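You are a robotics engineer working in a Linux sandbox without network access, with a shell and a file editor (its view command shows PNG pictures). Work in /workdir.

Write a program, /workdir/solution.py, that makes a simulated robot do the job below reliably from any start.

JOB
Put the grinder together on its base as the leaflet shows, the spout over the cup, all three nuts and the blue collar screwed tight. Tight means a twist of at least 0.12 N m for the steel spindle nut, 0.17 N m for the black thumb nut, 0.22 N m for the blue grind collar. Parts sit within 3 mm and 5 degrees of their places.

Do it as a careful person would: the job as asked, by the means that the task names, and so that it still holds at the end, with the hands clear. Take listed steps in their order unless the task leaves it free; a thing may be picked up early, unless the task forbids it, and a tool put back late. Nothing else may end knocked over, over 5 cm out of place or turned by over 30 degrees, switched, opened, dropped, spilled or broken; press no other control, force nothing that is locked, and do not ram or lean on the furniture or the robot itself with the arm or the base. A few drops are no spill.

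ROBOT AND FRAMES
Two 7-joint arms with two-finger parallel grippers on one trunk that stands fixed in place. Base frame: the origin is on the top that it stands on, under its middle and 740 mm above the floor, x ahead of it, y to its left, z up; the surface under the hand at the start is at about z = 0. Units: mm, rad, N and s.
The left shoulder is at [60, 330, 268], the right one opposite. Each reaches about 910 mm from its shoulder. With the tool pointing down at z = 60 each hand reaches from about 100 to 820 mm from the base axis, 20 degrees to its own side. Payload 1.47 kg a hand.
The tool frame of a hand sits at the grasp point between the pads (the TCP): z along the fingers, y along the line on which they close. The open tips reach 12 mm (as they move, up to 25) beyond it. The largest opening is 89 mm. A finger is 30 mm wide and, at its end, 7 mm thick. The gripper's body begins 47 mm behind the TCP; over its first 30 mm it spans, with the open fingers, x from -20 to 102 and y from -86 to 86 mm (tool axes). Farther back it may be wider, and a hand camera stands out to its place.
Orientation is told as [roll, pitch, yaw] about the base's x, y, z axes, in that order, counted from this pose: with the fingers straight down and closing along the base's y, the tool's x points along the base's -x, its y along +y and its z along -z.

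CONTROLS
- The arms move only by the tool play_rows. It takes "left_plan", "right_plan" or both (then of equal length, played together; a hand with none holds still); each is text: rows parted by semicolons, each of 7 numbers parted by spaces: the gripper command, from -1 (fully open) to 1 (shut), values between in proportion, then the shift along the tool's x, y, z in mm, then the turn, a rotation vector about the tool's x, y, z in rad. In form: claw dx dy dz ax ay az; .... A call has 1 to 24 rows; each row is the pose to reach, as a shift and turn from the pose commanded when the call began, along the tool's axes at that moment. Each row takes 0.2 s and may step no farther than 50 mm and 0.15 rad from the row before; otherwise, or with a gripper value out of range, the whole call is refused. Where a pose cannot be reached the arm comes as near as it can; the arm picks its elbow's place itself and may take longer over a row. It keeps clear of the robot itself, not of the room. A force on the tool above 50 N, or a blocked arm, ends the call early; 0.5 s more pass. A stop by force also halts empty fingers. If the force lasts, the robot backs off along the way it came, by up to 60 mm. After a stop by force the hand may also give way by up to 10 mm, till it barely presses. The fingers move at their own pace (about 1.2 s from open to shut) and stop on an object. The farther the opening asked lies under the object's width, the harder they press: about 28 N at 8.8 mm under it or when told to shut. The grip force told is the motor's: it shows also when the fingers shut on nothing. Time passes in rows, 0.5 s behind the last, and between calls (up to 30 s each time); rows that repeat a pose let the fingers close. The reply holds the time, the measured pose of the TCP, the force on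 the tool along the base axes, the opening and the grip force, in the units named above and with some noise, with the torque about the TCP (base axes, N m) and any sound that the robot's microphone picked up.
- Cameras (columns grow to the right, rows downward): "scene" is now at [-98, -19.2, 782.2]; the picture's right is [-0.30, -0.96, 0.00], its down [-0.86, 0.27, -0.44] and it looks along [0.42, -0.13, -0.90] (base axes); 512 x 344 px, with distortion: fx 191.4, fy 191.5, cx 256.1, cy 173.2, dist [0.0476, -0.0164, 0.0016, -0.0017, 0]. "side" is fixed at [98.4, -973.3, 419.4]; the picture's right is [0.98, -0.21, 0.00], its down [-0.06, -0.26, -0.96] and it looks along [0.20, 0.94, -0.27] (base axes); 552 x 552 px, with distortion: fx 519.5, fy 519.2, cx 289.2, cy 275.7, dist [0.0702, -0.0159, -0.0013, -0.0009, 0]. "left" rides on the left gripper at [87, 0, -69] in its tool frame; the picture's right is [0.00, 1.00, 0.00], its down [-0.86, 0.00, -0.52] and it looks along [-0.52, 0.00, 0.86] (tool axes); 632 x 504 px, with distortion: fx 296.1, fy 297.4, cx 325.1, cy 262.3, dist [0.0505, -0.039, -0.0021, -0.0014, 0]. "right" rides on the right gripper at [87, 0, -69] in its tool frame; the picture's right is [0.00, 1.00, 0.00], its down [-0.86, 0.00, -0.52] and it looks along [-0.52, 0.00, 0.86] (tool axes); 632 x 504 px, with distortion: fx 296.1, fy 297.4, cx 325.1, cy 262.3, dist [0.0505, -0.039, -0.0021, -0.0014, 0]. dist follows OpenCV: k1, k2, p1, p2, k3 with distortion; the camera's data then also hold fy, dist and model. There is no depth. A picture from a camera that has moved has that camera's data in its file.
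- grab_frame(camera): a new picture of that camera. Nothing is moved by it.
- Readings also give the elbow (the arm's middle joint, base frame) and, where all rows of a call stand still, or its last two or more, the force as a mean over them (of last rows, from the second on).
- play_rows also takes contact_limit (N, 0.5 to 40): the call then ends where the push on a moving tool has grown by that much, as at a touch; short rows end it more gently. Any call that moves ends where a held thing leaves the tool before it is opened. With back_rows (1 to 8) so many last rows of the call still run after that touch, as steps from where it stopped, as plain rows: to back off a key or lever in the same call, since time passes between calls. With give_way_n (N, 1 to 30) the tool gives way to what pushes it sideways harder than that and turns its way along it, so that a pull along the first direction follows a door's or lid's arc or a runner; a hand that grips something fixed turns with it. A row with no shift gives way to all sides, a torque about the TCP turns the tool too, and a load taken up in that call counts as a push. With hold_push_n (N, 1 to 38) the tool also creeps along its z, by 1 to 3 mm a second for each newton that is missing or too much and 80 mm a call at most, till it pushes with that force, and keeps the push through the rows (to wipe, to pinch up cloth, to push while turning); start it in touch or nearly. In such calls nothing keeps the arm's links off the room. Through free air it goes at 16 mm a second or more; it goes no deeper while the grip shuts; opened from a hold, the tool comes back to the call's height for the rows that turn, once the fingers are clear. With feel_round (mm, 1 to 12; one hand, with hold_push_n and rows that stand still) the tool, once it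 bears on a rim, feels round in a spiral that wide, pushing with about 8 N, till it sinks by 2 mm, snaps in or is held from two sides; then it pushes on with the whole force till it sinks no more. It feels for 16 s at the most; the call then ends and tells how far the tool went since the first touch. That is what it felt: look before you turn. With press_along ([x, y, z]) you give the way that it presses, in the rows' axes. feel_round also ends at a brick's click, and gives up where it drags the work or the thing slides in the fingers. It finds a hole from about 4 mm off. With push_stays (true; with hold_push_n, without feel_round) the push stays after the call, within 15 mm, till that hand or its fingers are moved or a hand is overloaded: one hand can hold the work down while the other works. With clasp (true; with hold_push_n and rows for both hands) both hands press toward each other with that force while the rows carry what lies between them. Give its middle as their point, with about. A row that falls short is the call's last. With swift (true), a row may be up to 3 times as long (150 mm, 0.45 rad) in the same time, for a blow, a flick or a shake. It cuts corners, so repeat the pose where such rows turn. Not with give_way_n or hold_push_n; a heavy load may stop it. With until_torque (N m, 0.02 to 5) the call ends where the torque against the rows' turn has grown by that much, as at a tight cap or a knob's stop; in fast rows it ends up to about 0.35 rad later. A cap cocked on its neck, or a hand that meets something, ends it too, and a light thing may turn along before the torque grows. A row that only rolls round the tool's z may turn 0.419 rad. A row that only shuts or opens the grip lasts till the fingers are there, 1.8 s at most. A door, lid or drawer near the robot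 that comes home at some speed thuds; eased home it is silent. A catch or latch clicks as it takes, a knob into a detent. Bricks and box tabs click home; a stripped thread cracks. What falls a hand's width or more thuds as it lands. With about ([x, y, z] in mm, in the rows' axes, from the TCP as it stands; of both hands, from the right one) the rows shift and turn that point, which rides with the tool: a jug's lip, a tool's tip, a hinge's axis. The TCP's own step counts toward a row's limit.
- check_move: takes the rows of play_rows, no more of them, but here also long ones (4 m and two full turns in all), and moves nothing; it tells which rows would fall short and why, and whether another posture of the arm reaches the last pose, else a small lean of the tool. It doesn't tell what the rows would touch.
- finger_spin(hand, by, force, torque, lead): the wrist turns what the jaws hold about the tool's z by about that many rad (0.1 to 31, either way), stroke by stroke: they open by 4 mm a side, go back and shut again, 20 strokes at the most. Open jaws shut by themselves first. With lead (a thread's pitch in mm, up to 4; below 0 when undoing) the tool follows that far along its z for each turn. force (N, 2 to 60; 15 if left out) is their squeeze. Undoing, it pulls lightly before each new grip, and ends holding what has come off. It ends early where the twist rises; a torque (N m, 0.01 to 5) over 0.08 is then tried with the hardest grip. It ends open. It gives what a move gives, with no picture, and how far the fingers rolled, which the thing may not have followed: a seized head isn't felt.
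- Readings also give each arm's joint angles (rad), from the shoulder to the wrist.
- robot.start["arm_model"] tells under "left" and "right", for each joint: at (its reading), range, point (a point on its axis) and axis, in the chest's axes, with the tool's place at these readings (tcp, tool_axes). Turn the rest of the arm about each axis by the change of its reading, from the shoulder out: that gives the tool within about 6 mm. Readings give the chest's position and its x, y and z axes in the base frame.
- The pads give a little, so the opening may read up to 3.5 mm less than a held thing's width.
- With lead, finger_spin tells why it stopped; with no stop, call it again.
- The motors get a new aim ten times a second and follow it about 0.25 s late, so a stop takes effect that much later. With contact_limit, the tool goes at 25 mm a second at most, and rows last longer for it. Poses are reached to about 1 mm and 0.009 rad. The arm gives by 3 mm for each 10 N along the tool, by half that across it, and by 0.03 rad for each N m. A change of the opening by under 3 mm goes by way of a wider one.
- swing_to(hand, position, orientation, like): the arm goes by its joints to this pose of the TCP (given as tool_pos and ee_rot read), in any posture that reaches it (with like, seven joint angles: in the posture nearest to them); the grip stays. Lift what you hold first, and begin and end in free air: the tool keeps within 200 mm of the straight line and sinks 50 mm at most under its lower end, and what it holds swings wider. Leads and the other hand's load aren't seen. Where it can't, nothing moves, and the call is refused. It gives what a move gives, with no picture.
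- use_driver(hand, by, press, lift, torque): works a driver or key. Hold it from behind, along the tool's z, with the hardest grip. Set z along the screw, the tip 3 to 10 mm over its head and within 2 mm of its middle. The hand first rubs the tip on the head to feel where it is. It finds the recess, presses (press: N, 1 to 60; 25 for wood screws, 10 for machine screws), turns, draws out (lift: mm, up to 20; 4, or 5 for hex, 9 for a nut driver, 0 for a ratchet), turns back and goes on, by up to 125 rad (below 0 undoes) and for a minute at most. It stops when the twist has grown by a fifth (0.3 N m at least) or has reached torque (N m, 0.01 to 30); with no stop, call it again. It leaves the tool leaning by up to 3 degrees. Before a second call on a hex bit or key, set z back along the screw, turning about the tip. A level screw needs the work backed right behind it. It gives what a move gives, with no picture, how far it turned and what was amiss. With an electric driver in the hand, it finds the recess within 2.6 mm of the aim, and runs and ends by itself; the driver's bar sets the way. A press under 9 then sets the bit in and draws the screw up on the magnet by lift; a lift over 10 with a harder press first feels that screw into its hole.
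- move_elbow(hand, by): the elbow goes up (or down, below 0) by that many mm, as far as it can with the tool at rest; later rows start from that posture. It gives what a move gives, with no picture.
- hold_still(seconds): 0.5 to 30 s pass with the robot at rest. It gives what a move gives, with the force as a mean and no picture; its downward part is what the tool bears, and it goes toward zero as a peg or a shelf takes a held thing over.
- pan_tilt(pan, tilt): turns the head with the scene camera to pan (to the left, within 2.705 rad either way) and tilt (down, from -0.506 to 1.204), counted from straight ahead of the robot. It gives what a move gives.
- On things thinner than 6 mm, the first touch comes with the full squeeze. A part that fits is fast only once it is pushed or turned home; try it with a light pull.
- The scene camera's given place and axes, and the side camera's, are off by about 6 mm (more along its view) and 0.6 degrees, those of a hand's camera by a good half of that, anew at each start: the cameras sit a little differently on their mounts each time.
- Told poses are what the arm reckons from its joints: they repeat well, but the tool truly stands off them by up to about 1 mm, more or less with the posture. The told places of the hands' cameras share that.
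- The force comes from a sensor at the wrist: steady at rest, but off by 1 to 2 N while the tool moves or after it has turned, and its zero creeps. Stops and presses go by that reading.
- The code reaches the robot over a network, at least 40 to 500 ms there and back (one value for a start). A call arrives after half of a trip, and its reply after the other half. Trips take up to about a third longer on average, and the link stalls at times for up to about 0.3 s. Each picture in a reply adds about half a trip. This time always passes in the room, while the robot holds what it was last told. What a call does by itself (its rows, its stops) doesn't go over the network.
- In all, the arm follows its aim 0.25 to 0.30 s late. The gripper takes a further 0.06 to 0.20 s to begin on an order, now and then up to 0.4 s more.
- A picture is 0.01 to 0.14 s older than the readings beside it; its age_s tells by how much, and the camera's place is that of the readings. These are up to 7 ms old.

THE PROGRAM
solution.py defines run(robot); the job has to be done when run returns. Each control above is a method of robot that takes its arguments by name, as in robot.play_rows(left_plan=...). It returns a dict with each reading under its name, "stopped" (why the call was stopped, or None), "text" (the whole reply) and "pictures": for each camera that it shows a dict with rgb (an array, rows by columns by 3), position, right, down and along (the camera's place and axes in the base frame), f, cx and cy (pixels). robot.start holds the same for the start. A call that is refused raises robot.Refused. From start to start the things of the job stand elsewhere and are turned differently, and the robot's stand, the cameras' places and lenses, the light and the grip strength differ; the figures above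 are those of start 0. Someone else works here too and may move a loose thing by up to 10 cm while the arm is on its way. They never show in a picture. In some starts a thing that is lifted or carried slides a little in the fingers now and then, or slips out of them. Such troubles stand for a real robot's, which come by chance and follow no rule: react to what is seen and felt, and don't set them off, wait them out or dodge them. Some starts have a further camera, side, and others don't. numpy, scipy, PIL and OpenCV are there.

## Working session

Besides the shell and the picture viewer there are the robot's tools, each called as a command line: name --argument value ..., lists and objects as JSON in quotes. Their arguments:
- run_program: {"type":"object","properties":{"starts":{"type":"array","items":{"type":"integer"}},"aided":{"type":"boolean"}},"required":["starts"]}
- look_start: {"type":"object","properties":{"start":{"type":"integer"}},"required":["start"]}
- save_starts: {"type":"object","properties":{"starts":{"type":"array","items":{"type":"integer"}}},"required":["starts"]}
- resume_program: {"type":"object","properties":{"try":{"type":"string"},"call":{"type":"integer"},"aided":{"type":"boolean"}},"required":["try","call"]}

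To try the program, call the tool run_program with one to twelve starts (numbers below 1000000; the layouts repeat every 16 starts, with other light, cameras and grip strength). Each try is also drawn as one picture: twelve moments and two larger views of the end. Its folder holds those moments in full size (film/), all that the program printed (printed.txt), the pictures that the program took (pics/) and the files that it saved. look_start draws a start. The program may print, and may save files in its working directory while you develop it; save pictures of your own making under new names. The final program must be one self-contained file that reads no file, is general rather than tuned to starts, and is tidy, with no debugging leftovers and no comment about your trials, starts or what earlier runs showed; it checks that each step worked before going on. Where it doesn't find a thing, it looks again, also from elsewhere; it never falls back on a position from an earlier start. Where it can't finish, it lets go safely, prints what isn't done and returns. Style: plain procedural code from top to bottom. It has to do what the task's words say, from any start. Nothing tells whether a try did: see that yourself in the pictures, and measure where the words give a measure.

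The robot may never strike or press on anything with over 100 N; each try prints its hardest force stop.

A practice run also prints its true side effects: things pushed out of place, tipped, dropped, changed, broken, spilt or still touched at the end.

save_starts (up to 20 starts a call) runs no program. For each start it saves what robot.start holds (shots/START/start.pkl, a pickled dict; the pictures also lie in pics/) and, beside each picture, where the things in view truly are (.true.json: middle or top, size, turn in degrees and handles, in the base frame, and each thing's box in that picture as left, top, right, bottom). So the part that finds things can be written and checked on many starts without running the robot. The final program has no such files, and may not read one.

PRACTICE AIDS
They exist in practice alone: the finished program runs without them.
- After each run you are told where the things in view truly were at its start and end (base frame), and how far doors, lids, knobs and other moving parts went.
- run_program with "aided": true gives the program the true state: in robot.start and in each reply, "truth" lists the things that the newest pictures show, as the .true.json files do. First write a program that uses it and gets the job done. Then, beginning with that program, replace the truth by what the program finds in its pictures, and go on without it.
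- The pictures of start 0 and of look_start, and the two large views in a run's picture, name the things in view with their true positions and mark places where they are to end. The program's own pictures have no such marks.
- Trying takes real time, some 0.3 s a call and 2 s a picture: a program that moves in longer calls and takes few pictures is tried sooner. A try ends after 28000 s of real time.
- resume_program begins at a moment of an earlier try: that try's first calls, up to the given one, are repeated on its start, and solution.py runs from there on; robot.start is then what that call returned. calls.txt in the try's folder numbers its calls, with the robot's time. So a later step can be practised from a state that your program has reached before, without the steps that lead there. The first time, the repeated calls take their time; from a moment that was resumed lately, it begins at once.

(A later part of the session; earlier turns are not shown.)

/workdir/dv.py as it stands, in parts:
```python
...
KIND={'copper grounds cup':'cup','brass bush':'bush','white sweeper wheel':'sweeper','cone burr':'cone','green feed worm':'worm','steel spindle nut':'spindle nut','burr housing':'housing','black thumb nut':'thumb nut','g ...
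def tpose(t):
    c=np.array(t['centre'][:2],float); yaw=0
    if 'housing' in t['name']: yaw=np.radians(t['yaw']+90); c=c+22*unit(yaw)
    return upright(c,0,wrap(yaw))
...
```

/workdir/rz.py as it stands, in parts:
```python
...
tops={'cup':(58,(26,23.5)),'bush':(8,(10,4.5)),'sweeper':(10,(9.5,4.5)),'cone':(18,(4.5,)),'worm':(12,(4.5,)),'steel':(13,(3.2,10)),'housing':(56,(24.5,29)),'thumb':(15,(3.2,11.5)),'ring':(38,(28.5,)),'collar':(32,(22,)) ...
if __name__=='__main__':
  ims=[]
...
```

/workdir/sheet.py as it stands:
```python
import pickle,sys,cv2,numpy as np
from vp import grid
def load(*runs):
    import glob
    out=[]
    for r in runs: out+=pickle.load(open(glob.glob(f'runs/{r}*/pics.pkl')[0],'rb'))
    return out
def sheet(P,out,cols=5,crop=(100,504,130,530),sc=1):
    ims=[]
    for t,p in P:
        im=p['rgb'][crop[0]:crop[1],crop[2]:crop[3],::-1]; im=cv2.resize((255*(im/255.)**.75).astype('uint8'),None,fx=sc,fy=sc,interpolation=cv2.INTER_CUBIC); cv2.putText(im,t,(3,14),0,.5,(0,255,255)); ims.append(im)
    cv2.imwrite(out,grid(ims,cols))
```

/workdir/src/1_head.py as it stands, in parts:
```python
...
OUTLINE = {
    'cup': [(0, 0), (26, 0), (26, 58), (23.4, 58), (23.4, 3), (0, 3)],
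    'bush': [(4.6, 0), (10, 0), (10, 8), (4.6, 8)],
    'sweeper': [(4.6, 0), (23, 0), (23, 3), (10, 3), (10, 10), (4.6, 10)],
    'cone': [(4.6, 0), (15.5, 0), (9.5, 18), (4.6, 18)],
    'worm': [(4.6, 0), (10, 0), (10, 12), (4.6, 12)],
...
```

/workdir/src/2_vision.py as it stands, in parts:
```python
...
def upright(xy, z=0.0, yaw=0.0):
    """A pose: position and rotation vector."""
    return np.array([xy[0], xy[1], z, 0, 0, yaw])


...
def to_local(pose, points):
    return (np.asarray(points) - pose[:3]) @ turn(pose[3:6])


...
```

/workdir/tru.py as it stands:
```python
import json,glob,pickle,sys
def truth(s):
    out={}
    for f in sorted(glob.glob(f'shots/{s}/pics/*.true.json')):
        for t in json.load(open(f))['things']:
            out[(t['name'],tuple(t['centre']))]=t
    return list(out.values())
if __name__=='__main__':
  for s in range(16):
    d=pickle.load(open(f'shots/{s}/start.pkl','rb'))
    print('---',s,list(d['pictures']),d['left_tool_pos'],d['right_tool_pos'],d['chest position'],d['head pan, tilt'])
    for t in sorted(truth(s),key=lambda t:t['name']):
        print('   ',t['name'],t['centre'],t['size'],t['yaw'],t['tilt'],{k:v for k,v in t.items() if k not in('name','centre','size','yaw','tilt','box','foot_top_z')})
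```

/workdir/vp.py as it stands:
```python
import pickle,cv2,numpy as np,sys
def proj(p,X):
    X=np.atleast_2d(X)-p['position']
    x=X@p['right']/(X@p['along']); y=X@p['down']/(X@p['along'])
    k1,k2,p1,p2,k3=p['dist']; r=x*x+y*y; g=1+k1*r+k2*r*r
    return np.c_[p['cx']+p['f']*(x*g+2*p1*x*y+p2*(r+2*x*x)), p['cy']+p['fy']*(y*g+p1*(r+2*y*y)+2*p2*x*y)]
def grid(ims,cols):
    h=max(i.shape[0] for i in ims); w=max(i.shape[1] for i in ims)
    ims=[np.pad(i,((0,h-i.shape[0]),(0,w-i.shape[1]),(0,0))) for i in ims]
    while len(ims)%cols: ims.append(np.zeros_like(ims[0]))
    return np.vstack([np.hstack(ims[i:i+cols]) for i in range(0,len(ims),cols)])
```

View /workdir/v/a.png

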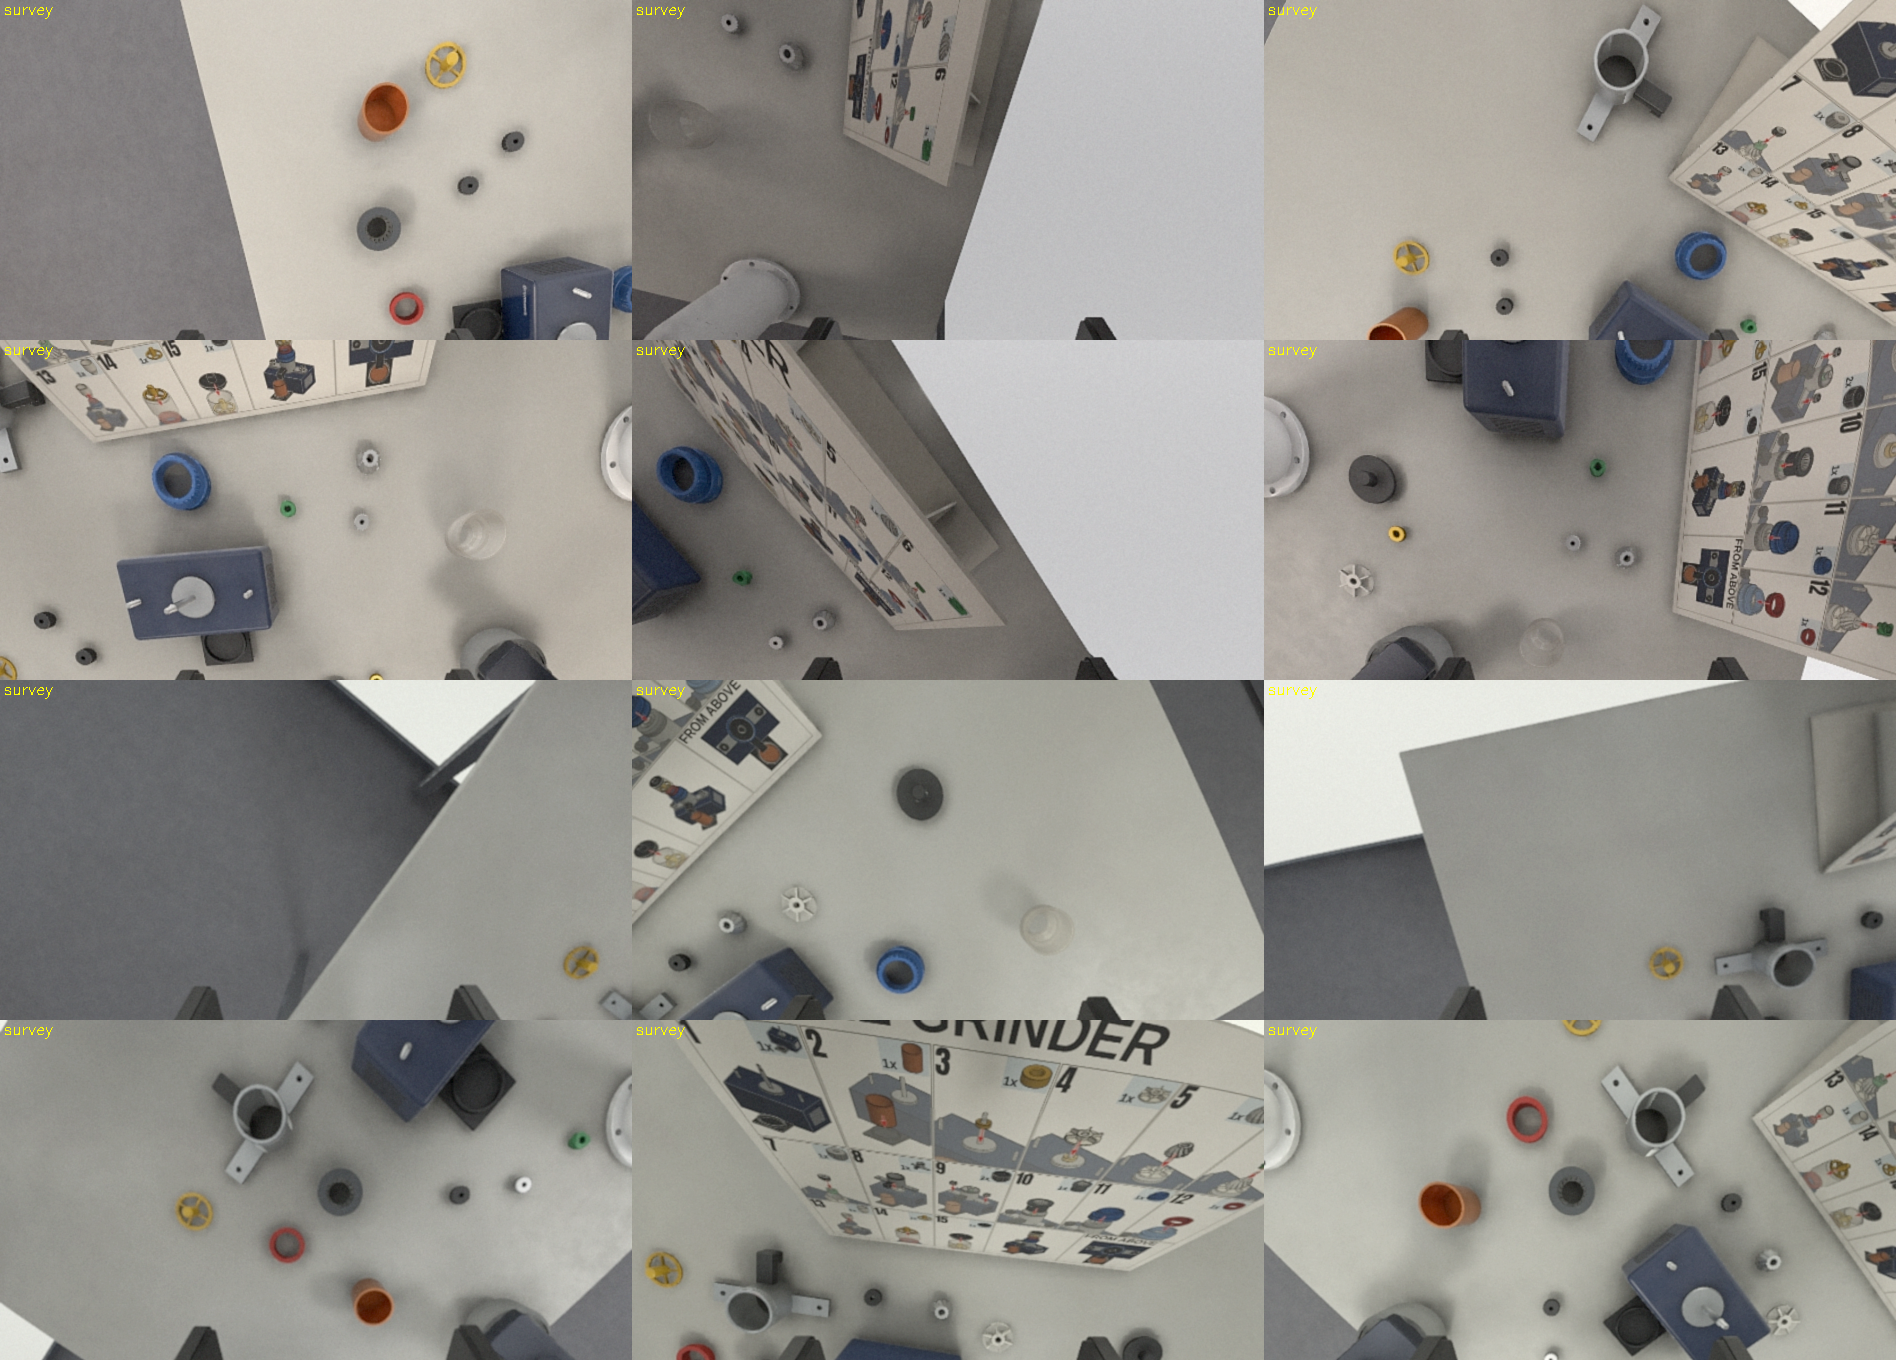

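```bash
cd /workdir && cat > t_lay.py <<'E'
from dv import *
BASE={s:(350,-100,0) for s in range(16)}
BASE.update({2:(389,177,-45),4:(389,-177,45),3:(350,200,0),9:(350,150,0),10:(350,0,0),11:(350,-200,0),12:(300,-50,0),14:(350,-200,0)})
if __name__=='__main__':
  im=np.full((1000,1500,3),255,'uint8'); 
  for s in range(16):
    x,y,a=BASE[s]; b=upright((x,y),0,np.radians(a))
    for t in truth(s):
        if t['name'] not in KIND: continue
        p=tpose(t); u,v,_=to_local(b,p[:3])
        col=(0,0,255) if s in(2,4) else (0,0,0)
        cv2.putText(im,KIND[t['name']][:2]+str(s),(int(750-v*1.3)-10,int(450-u*1.3)+3),0,.38,col)
  cv2.rectangle(im,(int(750-85*1.3),int(450-50*1.3)),(int(750+85*1.3),int(450+50*1.3)),(255,0,0))
  for k in range(-500,501,100):
    cv2.putText(im,str(k),(int(750-k*1.3),12),0,.4,(255,0,0)); cv2.putText(im,str(k),(2,int(450-k*1.3)),0,.4,(255,0,0))
  cv2.imwrite('v/a.png',im)
  # nearest neighbour gaps
  RAD={k:max(r for r,z in v) for k,v in OUTLINE.items()}
  for s in range(16):
    T=[(KIND[t['name']],tpose(t)) for t in truth(s) if t['name'] in KIND]
    g=sorted((round(np.linalg.norm(a[1][:2]-b[1][:2])-RAD[a[0]]-RAD[b[0]]),a[0],b[0]) for i,a in enumerate(T) for b in T[:i])
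    r=sorted((round(min(np.linalg.norm(p[:2]-(60,330*k)) for k in(1,-1))),n) for n,p in T)
    print(s,g[:3],[x for x in r if x[0]<205],r[-1])
E
python3 t_lay.py
```

```text
0 [(27, 'spindle nut', 'sweeper'), (38, 'thumb nut', 'cone'), (46, 'thumb nut', 'ring')] [(155, 'lid'), (167, 'hopper'), (175, 'thumb nut'), (182, 'guard'), (196, 'cone')] (480, 'collar')
1 [(41, 'ring', 'sweeper'), (47, 'collar', 'seal'), (48, 'hopper', 'bush')] [(118, 'spindle nut'), (139, 'worm'), (155, 'sweeper')] (459, 'cone')
2 [(31, 'lid', 'bush'), (50, 'thumb nut', 'thumb nut'), (51, 'guard', 'cup')] [(151, 'lid'), (198, 'bush'), (199, 'sweeper')] (701, 'housing')
3 [(31, 'collar', 'hopper'), (35, 'thumb nut', 'ring'), (40, 'thumb nut', 'guard')] [(105, 'bush'), (125, 'seal'), (180, 'ring')] (430, 'housing')
4 [(35, 'thumb nut', 'bush'), (37, 'thumb nut', 'cup'), (44, 'thumb nut', 'guard')] [(135, 'cone'), (146, 'bush'), (185, 'thumb nut')] (608, 'worm')
5 [(33, 'collar', 'spindle nut'), (42, 'thumb nut', 'thumb nut'), (44, 'cone', 'bush')] [(119, 'sweeper'), (161, 'guard'), (170, 'thumb nut'), (204, 'worm')] (500, 'cup')
6 [(41, 'thumb nut', 'cup'), (49, 'worm', 'bush'), (51, 'sweeper', 'bush')] [(104, 'worm'), (131, 'ring'), (158, 'bush'), (166, 'sweeper')] (518, 'thumb nut')
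7 [(27, 'collar', 'cone'), (52, 'guard', 'ring'), (54, 'collar', 'spindle nut')] [(145, 'lid'), (175, 'thumb nut'), (183, 'cup')] (488, 'sweeper')
8 [(31, 'cone', 'sweeper'), (37, 'thumb nut', 'cup'), (40, 'thumb nut', 'ring')] [(191, 'collar'), (202, 'cup')] (463, 'bush')
9 [(35, 'lid', 'worm'), (39, 'thumb nut', 'cup'), (43, 'spindle nut', 'bush')] [(162, 'cup'), (192, 'cone')] (509, 'collar')
10 [(44, 'thumb nut', 'cup'), (46, 'lid', 'sweeper'), (48, 'ring', 'bush')] [(123, 'thumb nut'), (160, 'cup'), (166, 'cone'), (190, 'spindle nut'), (194, 'guard'), (204, 'worm')] (424, 'seal')
11 [(35, 'collar', 'ring'), (37, 'hopper', 'sweeper'), (44, 'spindle nut', 'worm')] [(176, 'hopper'), (192, 'bush'), (192, 'spindle nut')] (550, 'thumb nut')
12 [(34, 'collar', 'worm'), (39, 'thumb nut', 'cup'), (48, 'collar', 'ring')] [(114, 'guard'), (125, 'spindle nut'), (172, 'lid'), (191, 'seal')] (501, 'cone')
13 [(45, 'bush', 'cup'), (48, 'lid', 'worm'), (55, 'seal', 'cup')] [(137, 'hopper'), (154, 'ring')] (559, 'housing')
14 [(47, 'seal', 'ring'), (57, 'cone', 'sweeper'), (60, 'thumb nut', 'spindle nut')] [(73, 'bush'), (103, 'worm'), (186, 'spindle nut')] (499, 'housing')
15 [(28, 'hopper', 'worm'), (43, 'worm', 'bush'), (44, 'spindle nut', 'sweeper')] [(150, 'bush'), (176, 'lid'), (180, 'worm'), (190, 'cup'), (202, 'spindle nut')] (476, 'housing')
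```

View /workdir/v/a.png

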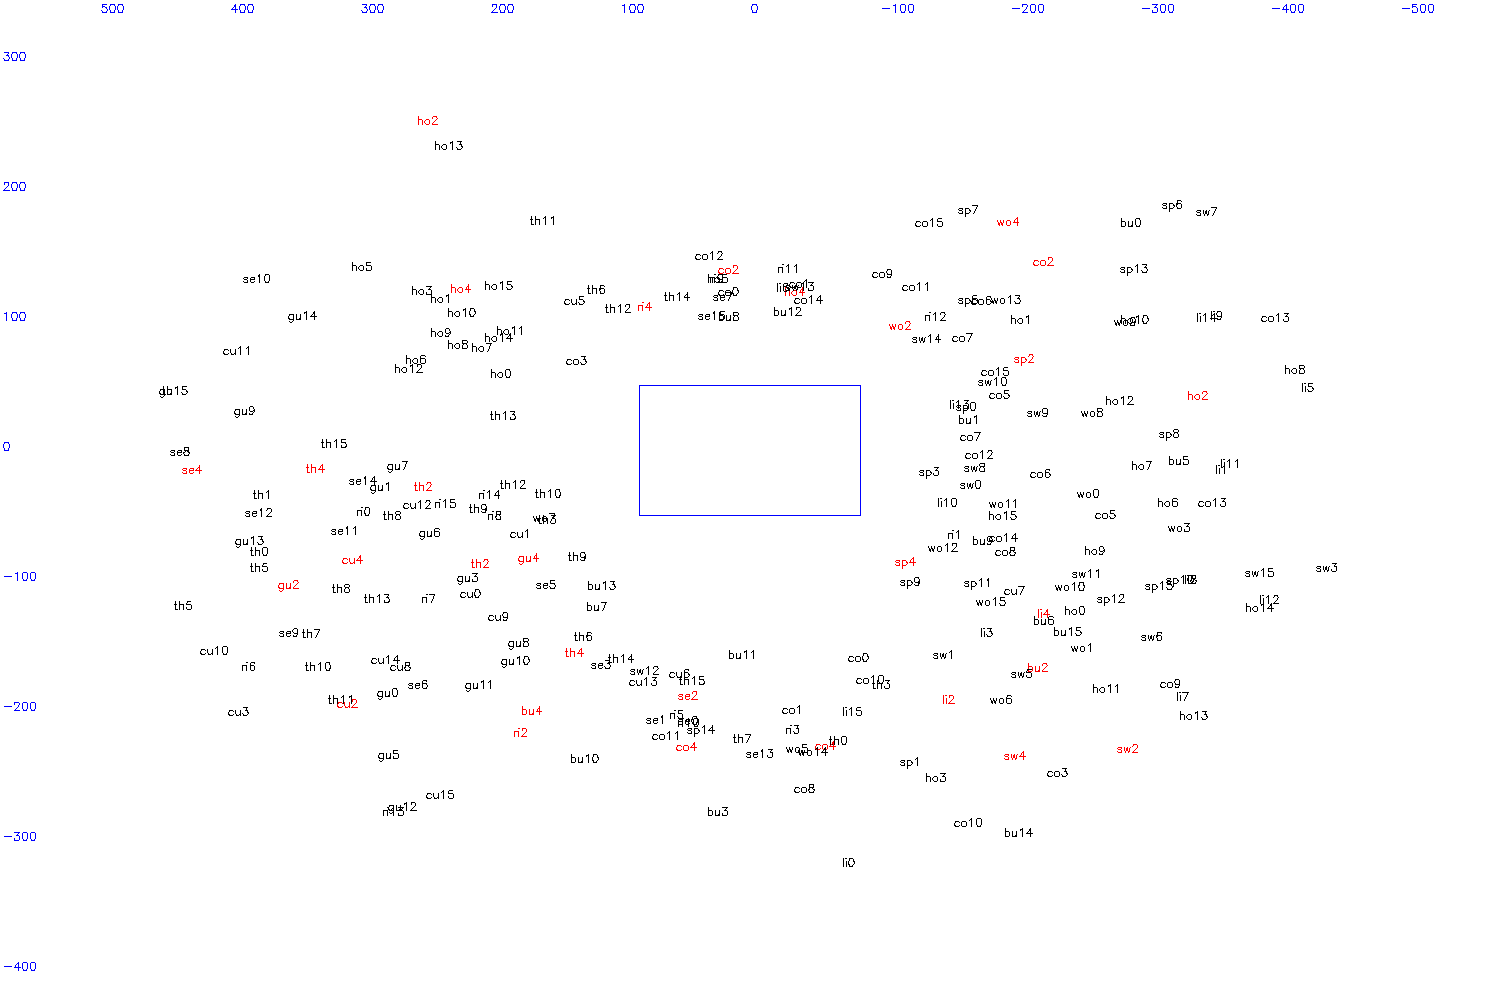

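```bash
cd /workdir && python3 -c "
import pickle
d=pickle.load(open('shots/0/start.pkl','rb'))
m=d['arm_model']
print(type(m['right']), m['right'].keys() if isinstance(m['right'],dict) else '')
print(m['right']); print([j['range'] for j in m['left']['joints']] if 'joints' in m['left'] else '')
"; grep -h -i -n "spin\|spun\|rolled" runs/00[6-9]*/printed.txt runs/010*/printed.txt | cut -c1-900 | head -20; grep -h "finger_spin" -A1 runs/0*/calls.txt | cut -c1-250 | head -30
```

```text
<class 'dict'> dict_keys(['at', 'range', 'point', 'axis', 'slides', 'tcp', 'tool_axes'])
{'at': [0.47997, 0.037, 0.13282, 1.64864, -0.00489, 1.45752, -2.52759], 'range': [[-3.05433, 3.05433], [-2.02458, 2.05949], [-3.05433, 3.05433], [-0.05236, 3.15905], [-3.05433, 3.05433], [-1.65806, 3.10669], [-3.05433, 3.05433]], 'point': [[60.0, -330.0, 0.0], [60.0, -330.0, 0.0], [69.6, -325.0, 292.8], [112.5, -294.8, 290.9], [398.2, -94.2, 328.8], [398.2, -94.2, 328.8], [460.3, -50.5, 231.7]], 'axis': [[0.0, 0.0, 1.0], [-0.4617, 0.887, 0.0], [0.0328, 0.0171, 0.9993], [-0.5751, 0.8181, 0.0049], [0.8124, 0.5718, -0.1143], [-0.5756, 0.8178, 0.0], [-0.0011, -0.0008, -1.0]], 'slides': [False, False, False, False, False, False, False], 'tcp': [460.1, -50.6, 81.9], 'tool_axes': [[-1.0, 0.0007, 0.0011], [0.0007, 1.0, -0.0008], [-0.0011, -0.0008, -1.0]]}

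32:at steel spindle nut t=200.6 p=[362.1, -421.2, 27.1] F=[0.2, 0.1, -0.2] T=[-0.01, 0.03, 0.01] gap=36.7 gf=0.1 :: 
4:spin t=239.0 rt=52 p=[350.5, -99.6, 164.7] e=[0.003, 0.009, -2.194] F=[0.4, -0.2, 0.4] T=[0.04, 0.05, 0.0] gap=32.0 gf=0.0 q=[0.569, -0.257, 0.099, 2.503, 0.031, 0.885, -0.302] stop=None :: fingers rolled: 6.004 | strokes: 4 []
6:[{'name': 'steel spindle nut', 'centre': [350.0, -100.0, 144.0], 'size': [21.0, 21.0, 13.0], 'yaw': -99.0, 'tilt': 0, 'foot_top_z': [138.0, 151.0]}]
7:spin t=302.3 rt=180 p=[351.3, -100.0, 162.1] e=[-0.002, 0.01, 0.936] F=[-0.2, -0.8, 0.2] T=[0.1, -0.03, 0.07] gap=32.0 gf=0.1 q=[0.019, -0.293, 0.634, 2.484, 0.211, 0.915, 2.707] stop=None :: fingers rolled: 18.85 | strokes: 7 []
9:[{'name': 'steel spindle nut', 'centre': [350.0, -100.0, 141.0], 'size': [21.0, 21.0, 13.0], 'yaw': -101.0, 'tilt': 0, 'foot_top_z': [135.0, 148.0]}]
10:spin t=360.2 rt=322 p=[350.5, -100.0, 159.6] e=[0.009, 0.014, 1.269] F=[-0.2, -0.6, 0.5] T=[0.1, -0.04, 0.06] gap=31.7 gf=0.0 q=[-0.133, -0.321, 0.78, 2.48, 0.279, 0.929, 2.32] stop=the twist at the wrist rose to the torque asked for :: fingers rolled: 12.462 | strokes: 6 | stopped: the twist at the wrist rose to the torque asked for []
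12:[{'name': 'steel spindle nut', 'centre': [350.0, -100.0, 139.0], 'size': [21.0, 21.0, 13.0], 'yaw': -123.0, 'tilt': 0, 'foot_top_z': [133.0, 146.0]}]
13:{'stopped': 'the twist at the wrist rose to the torque asked for', 'clock': 360.2, 'right_tool_pos': [350.5, -100.0, 159.6], 'right_ee_rot': [0.009, 0.014, 1.269], 'right_force': [-0.2, -0.6, 0.5], 'right_mean force': [-0.21, -0.44, 0.33], 'right_torque': [0.1, -0.04, 0.06], 'right_finger_gap': 31.7, 'right_gripper_force': 0.0, 'right_joint angles': [-0.133, -0.321, 0.78, 2.48, 0.279, 0.929, 2.32], 'right_elbow': [8.1, -286.0, 557.8], 'chest position': [0.0, 0.0, 268.1], 'chest axes': [[1.0, 0.0, 0.0], [0.0, 1.0, 0.0], [0.0, 0.0, 1.0]], 'head pan, tilt': [-0.112, 1.124], 'fingers rolled': 12.462, 'strokes': 6}
6:[{'name': 'steel spindle nut', 'centre': [350.0, -100.0, 145.0], 'size': [21.0, 21.0, 13.0], 'yaw': 67.0, 'tilt': 0, 'foot_top_z': [138.0, 151.0]}]
22:spin t=427.1 p=[350.5, -100.8, 171.4] F=[0.1, 0.5, 0.0] T=[-0.07, 0.04, -0.1] gap=66.8 gf=0.0 :: fingers rolled: 0.017 | strokes: 2 | stopped: the twist at the wrist rose to the torque asked for
63:   TRUTH [('copper grounds cup', [267.0, -100.0, 38.0], -124.0, 0, [9.0, 67.0]), ('burr housing', [330.0, -100.0, 106.0], -90.0, 0, [78.0, 134.0]), ('grey ring burr', [351.0, -100.0, 123.0], -79.0, 0, [104.0, 142.0]), ('red throat seal', [351.0, -101.0, 160.0], 22.0, 0, [152.0, 168.0]), ('clear bean hopper', [352.0, -101.0, 190.0], -157.0, 0, [156.0, 224.0]), ('yellow finger guard', [352.0, -101.0, 202.0], 120.0, 0, [190.0, 215.0]), ('black hopper lid', [352.0, -102.0, 229.0], -175.0, 0, [217.0, 242.0]), ('steel spindle nut', [350.0, -100.0, 139.0], -130.0, 0, [133.0, 146.0]), ('black thumb nut', [243.0, 214.0, 8.0], 141.0, 0, [0.0, 15.0]), ('black thumb nut', [299.0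, 175.0, 8.0], -18.0, 0, [0.0, 15.0]), ('blue grind collar', [351.0, -100.0, 144.0], 17.0, 0, [128.0, 160.0]), ('grinder base', [315.0, -100.0, 72.0], -90.0, 0, [0.0, 143.0]), ('leaflet', [653.0, -145.0, 133.0], -87.0, 0, 
175 239.0 s finger_spin
176 239.1 s grab_frame
177 302.3 s finger_spin
178 302.4 s grab_frame
179 360.2 s finger_spin
180 360.3 s grab_frame
--
284 427.1 s finger_spin
285 427.2 s grab_frame
```

```bash
cd /workdir && cut -c1-330 runs/009*/printed.txt | head -90
```

```text
 stroke 0 6 t=212.0 p=[350.2, -100.2, 165.4] F=[-1.1, 0.1, 2.3] T=[0.01, 0.07, 0.06] gap=20.9 gf=28.1 :: 
   foot z 138.3 2.381
 stroke 1 11 t=219.0 p=[350.1, -100.1, 163.3] F=[0.6, 4.1, -0.5] T=[0.01, 0.04, -0.06] gap=20.3 gf=28.1 :: 
   foot z 136.2 2.361
 stroke 2 11 t=226.5 p=[350.5, -99.4, 162.9] F=[-1.9, 2.2, -0.2] T=[0.04, 0.04, -0.08] gap=20.9 gf=27.8 :: 
   foot z 135.8 2.361
 stroke 3 11 t=233.5 p=[350.3, -99.9, 162.1] F=[0.2, 3.1, -0.4] T=[-0.03, 0.08, -0.06] gap=20.9 gf=27.6 :: 
   foot z 135.0 2.349
 stroke 4 11 t=240.5 p=[350.3, -99.7, 161.7] F=[0.0, 3.2, -0.6] T=[-0.02, 0.01, -0.04] gap=20.3 gf=27.8 :: 
   foot z 134.6 2.358
 stroke 5 11 t=247.4 p=[350.2, -99.4, 160.4] F=[0.5, 4.0, -0.4] T=[0.03, -0.01, -0.05] gap=20.9 gf=27.9 :: 
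   foot z 133.3 2.363
 stroke 6 11 t=254.2 p=[350.3, -100.2, 160.8] F=[-0.1, 0.9, 0.2] T=[-0.04, 0.03, -0.05] gap=20.3 gf=27.9 :: 
   foot z 133.7 2.358
 stroke 7 11 t=261.3 p=[350.5, -99.1, 160.6] F=[-2.2, 3.1, -0.2] T=[0.01, 0.01, -0.08] gap=20.9 gf=27.8 :: 
   foot z 133.5 2.361
 stroke 8 11 t=268.5 p=[350.3, -100.7, 159.9] F=[0.1, 0.1, -0.2] T=[0.01, 0.06, -0.09] gap=20.3 gf=27.9 :: stopped in row 12 (right hand): the torque grew by the amount asked; the commanded pose is now the measured one
   foot z 132.8 2.131
    step 1.562 0.13
    step 1.522 0.08
    step 1.478 0.1
    step 1.436 0.08
    step 1.398 0.05
    step 1.36 0.03
    step 1.321 0.0
    step 1.276 -0.01
    until 1.168 -0.15 stopped in row 5 (right hand): the torque grew by the amount asked; the commanded pose is now the measured one
open t=283.2 p=[350.0, -100.8, 159.6] F=[-0.2, -0.1, 0.0] T=[0.03, -0.03, 0.01] gap=29.5 gf=0.1 :: 
[([350.0, -100.0, 139.0], -130.0, 0, [133.0, 146.0])]
down t=307.2 p=[350.0, -99.6, 152.8] F=[-0.6, 0.4, -2.2] T=[-0.05, -0.14, 0.0] gap=58.9 gf=28.1 :: stopped in row 5 (left hand): the force on the tool changed by as much as was asked; the commanded pose now lies on the row's line, as far along as the tool got
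   foot z 99.00000000000001
feel t=314.9 p=[351.0, -101.0, 131.5] F=[-0.6, 0.3, -0.9] T=[-0.06, -0.04, 0.0] gap=58.9 gf=27.1 :: the left tool went since the first touch: [0.9, -0.3, -19.9] | stopped in row 2 (left hand): it sank and bears again, or is held from two sides; the commanded pose is now the measured one
   foot z 77.7
[([328.0, -101.0, 106.0], -90.0, 0, [78.0, 134.0])]
at grey ring burr t=330.9 p=[298.5, 94.5, 50.2] F=[0.1, -0.2, 0.3] T=[0.03, 0.01, 0.0] gap=73.6 gf=0.1 :: 
shut t=333.2 p=[298.5, 94.9, 50.2] F=[0.4, -0.5, 0.4] T=[0.06, 0.05, -0.01] gap=56.3 gf=27.8 :: 
lifted t=335.1 p=[298.8, 95.7, 214.7] F=[0.0, -0.6, -1.4] T=[0.09, 0.0, -0.01] gap=56.3 gf=26.9 :: 
down t=343.0 p=[350.0, -100.6, 155.1] F=[0.1, 0.1, -1.7] T=[-0.01, 0.0, -0.01] gap=56.3 gf=28.2 :: stopped in row 12 (left hand): the force on the tool changed by as much as was asked; the commanded pose now lies on the row's line, as far along as the tool got
   foot z 104.89999999999999
push t=344.6 p=[350.3, -101.0, 154.9] F=[-1.1, 2.2, 3.5] T=[0.06, 0.1, -0.04] gap=56.3 gf=27.7 :: 
   foot z 104.7
[([351.0, -101.0, 123.0], -79.0, 0, [104.0, 142.0])]
EXC Refused('it found no way there; nothing moved')
```

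```bash
cd /workdir && cut -c1-360 runs/010*/printed.txt | head -62; grep -n "finger_spin" runs/00[6-9]*/solution.py runs/010*/solution.py | cut -c1-260; sed -n 170,181p runs/006*/calls.txt
```

```text
at blue grind collar t=365.7 p=[89.3, -140.6, 42.7] F=[-0.2, 0.2, 0.5] T=[-0.03, -0.03, 0.0] gap=71.3 gf=0.1 :: 
shut t=368.0 p=[89.2, -140.7, 42.8] F=[-0.4, 0.4, 0.6] T=[-0.06, -0.03, 0.0] gap=52.0 gf=27.6 :: 
lifted t=370.0 p=[88.5, -141.7, 215.3] F=[-0.1, 0.1, -0.6] T=[-0.01, -0.03, -0.01] gap=52.0 gf=27.2 :: 
down t=379.8 p=[350.8, -100.9, 177.3] F=[-0.4, 0.2, -1.2] T=[-0.16, 0.01, -0.02] gap=52.0 gf=27.2 :: stopped in row 6 (right hand): the force on the tool changed by as much as was asked; the commanded pose now lies on the row's line, as far along as the tool got
   foot z 134.5
   TRUTH [('blue grind collar', [351.0, -101.0, 150.0], 29.0, 0, [134.0, 166.0])]
 stroke 0 11 t=383.5 p=[351.2, -101.0, 175.8] F=[-0.7, 0.7, 2.7] T=[-0.1, 0.11, -0.07] gap=52.0 gf=28.1 :: 
   foot z 133.0 2.142
   TRUTH [('blue grind collar', [351.0, -101.0, 149.0], 131.0, 0, [133.0, 165.0])]
 stroke 1 11 t=391.4 p=[351.0, -100.6, 173.1] F=[-2.1, -0.6, 5.2] T=[-0.09, 0.07, -0.08] gap=54.0 gf=27.0 :: 
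   foot z 130.3 2.149
   TRUTH [('blue grind collar', [351.0, -101.0, 147.0], -129.0, 0, [131.0, 163.0])]
 stroke 2 11 t=399.7 p=[350.5, -101.3, 170.7] F=[0.4, 0.5, -0.2] T=[-0.02, 0.04, -0.1] gap=53.6 gf=27.3 :: 
   foot z 127.9 2.136
   TRUTH [('blue grind collar', [350.0, -101.0, 146.0], -27.0, 0, [130.0, 162.0])]
 stroke 3 11 t=408.4 p=[350.4, -101.0, 170.3] F=[0.0, 0.6, -0.7] T=[0.0, -0.02, -0.1] gap=52.7 gf=27.0 :: 
   foot z 127.5 2.142
   TRUTH [('blue grind collar', [350.0, -101.0, 145.0], 74.0, 0, [129.0, 161.0])]
 stroke 4 11 t=414.8 p=[350.6, -100.7, 171.5] F=[0.5, 0.8, -0.1] T=[-0.08, 0.17, -0.17] gap=52.4 gf=27.5 :: stopped in row 6 (right hand): the torque grew by the amount asked; the commanded pose is now the measured one
   foot z 128.7 -1.145
   TRUTH [('blue grind collar', [350.0, -101.0, 144.0], 25.0, 0, [128.0, 160.0])]
spin t=427.1 p=[350.5, -100.8, 171.4] F=[0.1, 0.5, 0.0] T=[-0.07, 0.04, -0.1] gap=66.8 gf=0.0 :: fingers rolled: 0.017 | strokes: 2 | stopped: the twist at the wrist rose to the torque asked for
   TRUTH [('blue grind collar', [350.0, -101.0, 144.0], 18.0, 0, [128.0, 160.0])]
   TRUTH [('grinder base', [315.0, -100.0, 72.0], -90.0, 0, [0.0, 143.0])]
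   TRUTH [('burr housing', [329.0, -101.0, 106.0], -89.0, 0, [78.0, 134.0])]
   TRUTH [('blue grind collar', [350.0, -101.0, 144.0], 18.0, 0, [128.0, 160.0])]
at red throat seal t=445.1 p=[347.7, 338.9, 31.8] F=[0.0, 0.0, 0.0] T=[0.0, 0.0, 0.0] gap=65.2 gf=0.2 :: 
shut t=446.9 p=[347.8, 338.9, 31.8] F=[0.1, 0.1, -0.2] T=[-0.01, 0.03, 0.0] gap=48.1 gf=27.7 :: 
lifted t=448.9 p=[348.3, 338.3, 215.0] F=[0.4, 0.3, -0.4] T=[-0.03, 0.05, 0.0] gap=48.1 gf=27.4 :: 
down t=458.5 p=[350.4, -101.0, 189.4] F=[-0.1, -0.3, 0.1] T=[0.03, -0.01, 0.0] gap=48.1 gf=27.5 :: stopped in row 4 (left hand): the force on the tool changed by as much as was asked; the commanded pose now lies on the row's line, as far along as the tool got
   foot z 157.6
   TRUTH [('red throat seal', [351.0, -101.0, 166.0], 24.0, 0, [157.0, 174.0])]
feel t=476.1 p=[349.0, -98.8, 183.8] F=[-0.9, 0.4, 8.6] T=[0.17, -0.17, 0.04] gap=48.1 gf=27.1 :: the left tool went since the first touch: [-1.6, 2.6, -0.2]
   foot z 152.0
   TRUTH [('red throat seal', [349.0, -99.0, 160.0], 24.0, 0, [152.0, 168.0])]
at clear bean hopper t=494.0 p=[410.8, -518.8, 69.5] F=[-0.2, 0.1, 0.0] T=[-0.01, -0.02, 0.0] gap=73.6 gf=0.0 :: 
shut t=495.7 p=[410.9, -518.8, 69.6] F=[0.0, 0.0, 0.1] T=[0.01, 0.01, -0.01] gap=57.2 gf=27.0 :: 
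lifted t=497.5 p=[411.2, -517.1, 214.1] F=[-0.1, -0.3, -0.5] T=[0.04, -0.02, 0.01] gap=57.2 gf=26.9 :: 
down t=505.5 p=[351.6, -101.1, 237.8] F=[-0.5, 0.2, 0.3] T=[-0.01, 0.01, -0.01] gap=57.2 gf=27.0 :: stopped in row 4 (right hand): the force on the tool changed by as much as was asked; the commanded pose now lies on the row's line, as far along as the tool got
   foot z 168.20000000000002
   TRUTH [('clear bean hopper', [351.0, -101.0, 202.0], -155.0, 1, [168.0, 236.0]), ('black hopper lid', [250.0, -441.0, 13.0], 117.0, 0, [0.0, 25.0])]
feel t=511.5 p=[348.7, -100.5, 225.3] F=[0.8, 0.1, 0.6] T=[0.02, 0.05, -0.01] gap=57.2 gf=26.8 :: the right tool went since the first touch: [-3.3, 0.2, -11.9] | stopped in row 2 (right hand): it sank and bears again, or is held from two sides; the commanded pose is now the measured one
   foot z 155.70000000000002
   TRUTH [('clear bean hopper', [348.0, -101.0, 190.0], -155.0, 0, [156.0, 224.0]), ('black hopper lid', [250.0, -441.0, 13.0], 117.0, 0, [0.0, 25.0])]
at yellow finger guard t=527.4 p=[201.3, 78.8, 37.0] F=[0.0, 0.0, 0.1] T=[0.02, 0.0, 0.0] gap=30.4 gf=0.1 :: 
shut t=529.1 p=[201.3, 78.8, 37.1] F=[0.2, 0.1, 0.7] T=[-0.03, 0.02, 0.01] gap=13.7 gf=28.2 :: 
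lifted t=531.1 p=[200.5, 79.5, 214.9] F=[-0.1, 0.0, -0.3] T=[0.01, 0.0, -0.01] gap=13.7 gf=27.7 :: 
down t=540.1 p=[350.1, -101.7, 227.4] F=[0.2, -0.4, 0.2] T=[0.05, 0.03, 0.0] gap=13.7 gf=27.7 :: stopped in row 11 (left hand): the force on the tool changed by as much as was asked; the commanded pose now lies on the row's line, as far along as the tool got
   foot z 190.3
   TRUTH [('yellow finger guard', [350.0, -102.0, 203.0], 112.0, 0, [190.0, 216.0])]
feel t=557.5 p=[352.5, -100.9, 226.2] F=[-3.0, 1.9, 8.7] T=[0.03, 0.13, -0.02] gap=13.7 gf=28.1 :: the left tool went since the first touch: [2.6, 0.3, -0.8]
   foot z 189.1
   TRUTH [('yellow finger guard', [352.0, -100.0, 202.0], 115.0, 0, [190.0, 215.0])]
at black hopper lid t=576.1 p=[249.5, -441.3, 38.8] F=[0.1, 0.0, -0.1] T=[0.0, 0.02, 0.0] gap=34.4 gf=0.0 :: 
shut t=577.9 p=[249.5, -441.2, 38.8] F=[0.2, 0.0, -0.2] T=[0.0, 0.03, 0.02] gap=17.6 gf=27.8 :: 
lifted t=579.8 p=[249.6, -441.1, 214.9] F=[0.0, -0.2, -0.6] T=[0.01, -0.01, 0.0] gap=17.6 gf=27.6 :: 
down t=588.3 p=[351.4, -101.1, 255.8] F=[-0.4, -0.4, 0.7] T=[0.02, -0.05, -0.01] gap=17.6 gf=27.8 :: stopped in row 6 (right hand): the force on the tool changed by as much as was asked; the commanded pose now lies on the row's line, as far along as the tool got
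   foot z 217.0
   TRUTH [('black hopper lid', [351.0, -101.0, 230.0], -175.0, 0, [217.0, 242.0])]
feel t=605.7 p=[351.0, -103.3, 254.5] F=[1.0, 2.6, 6.7] T=[0.21, -0.11, 0.04] gap=17.6 gf=28.1 :: the right tool went since the first touch: [-0.3, -2.3, -1.1]
   foot z 215.7
   TRUTH [('black hopper lid', [352.0, -102.0, 229.0], -175.0, 0, [217.0, 242.0])]
runs/007_start8/solution.py:145:        call('finger_spin',hand=h,by=6.0 if i==0 else 25,force=15,torque=0.17,lead=1.0); show(h,'spin'); print('   foot z',pos(h)[2]-G['pickz'])
runs/010_start8/solution.py:217:        call('finger_spin',hand=h,by=6,force=25,torque=0.32,lead=2); brief(h,'spin'); snap(h,'spun'); tr('collar'); tr('base'); tr('housing')
170 208.3 s play_rows
171 208.4 s grab_frame
172 209.8 s play_rows
```

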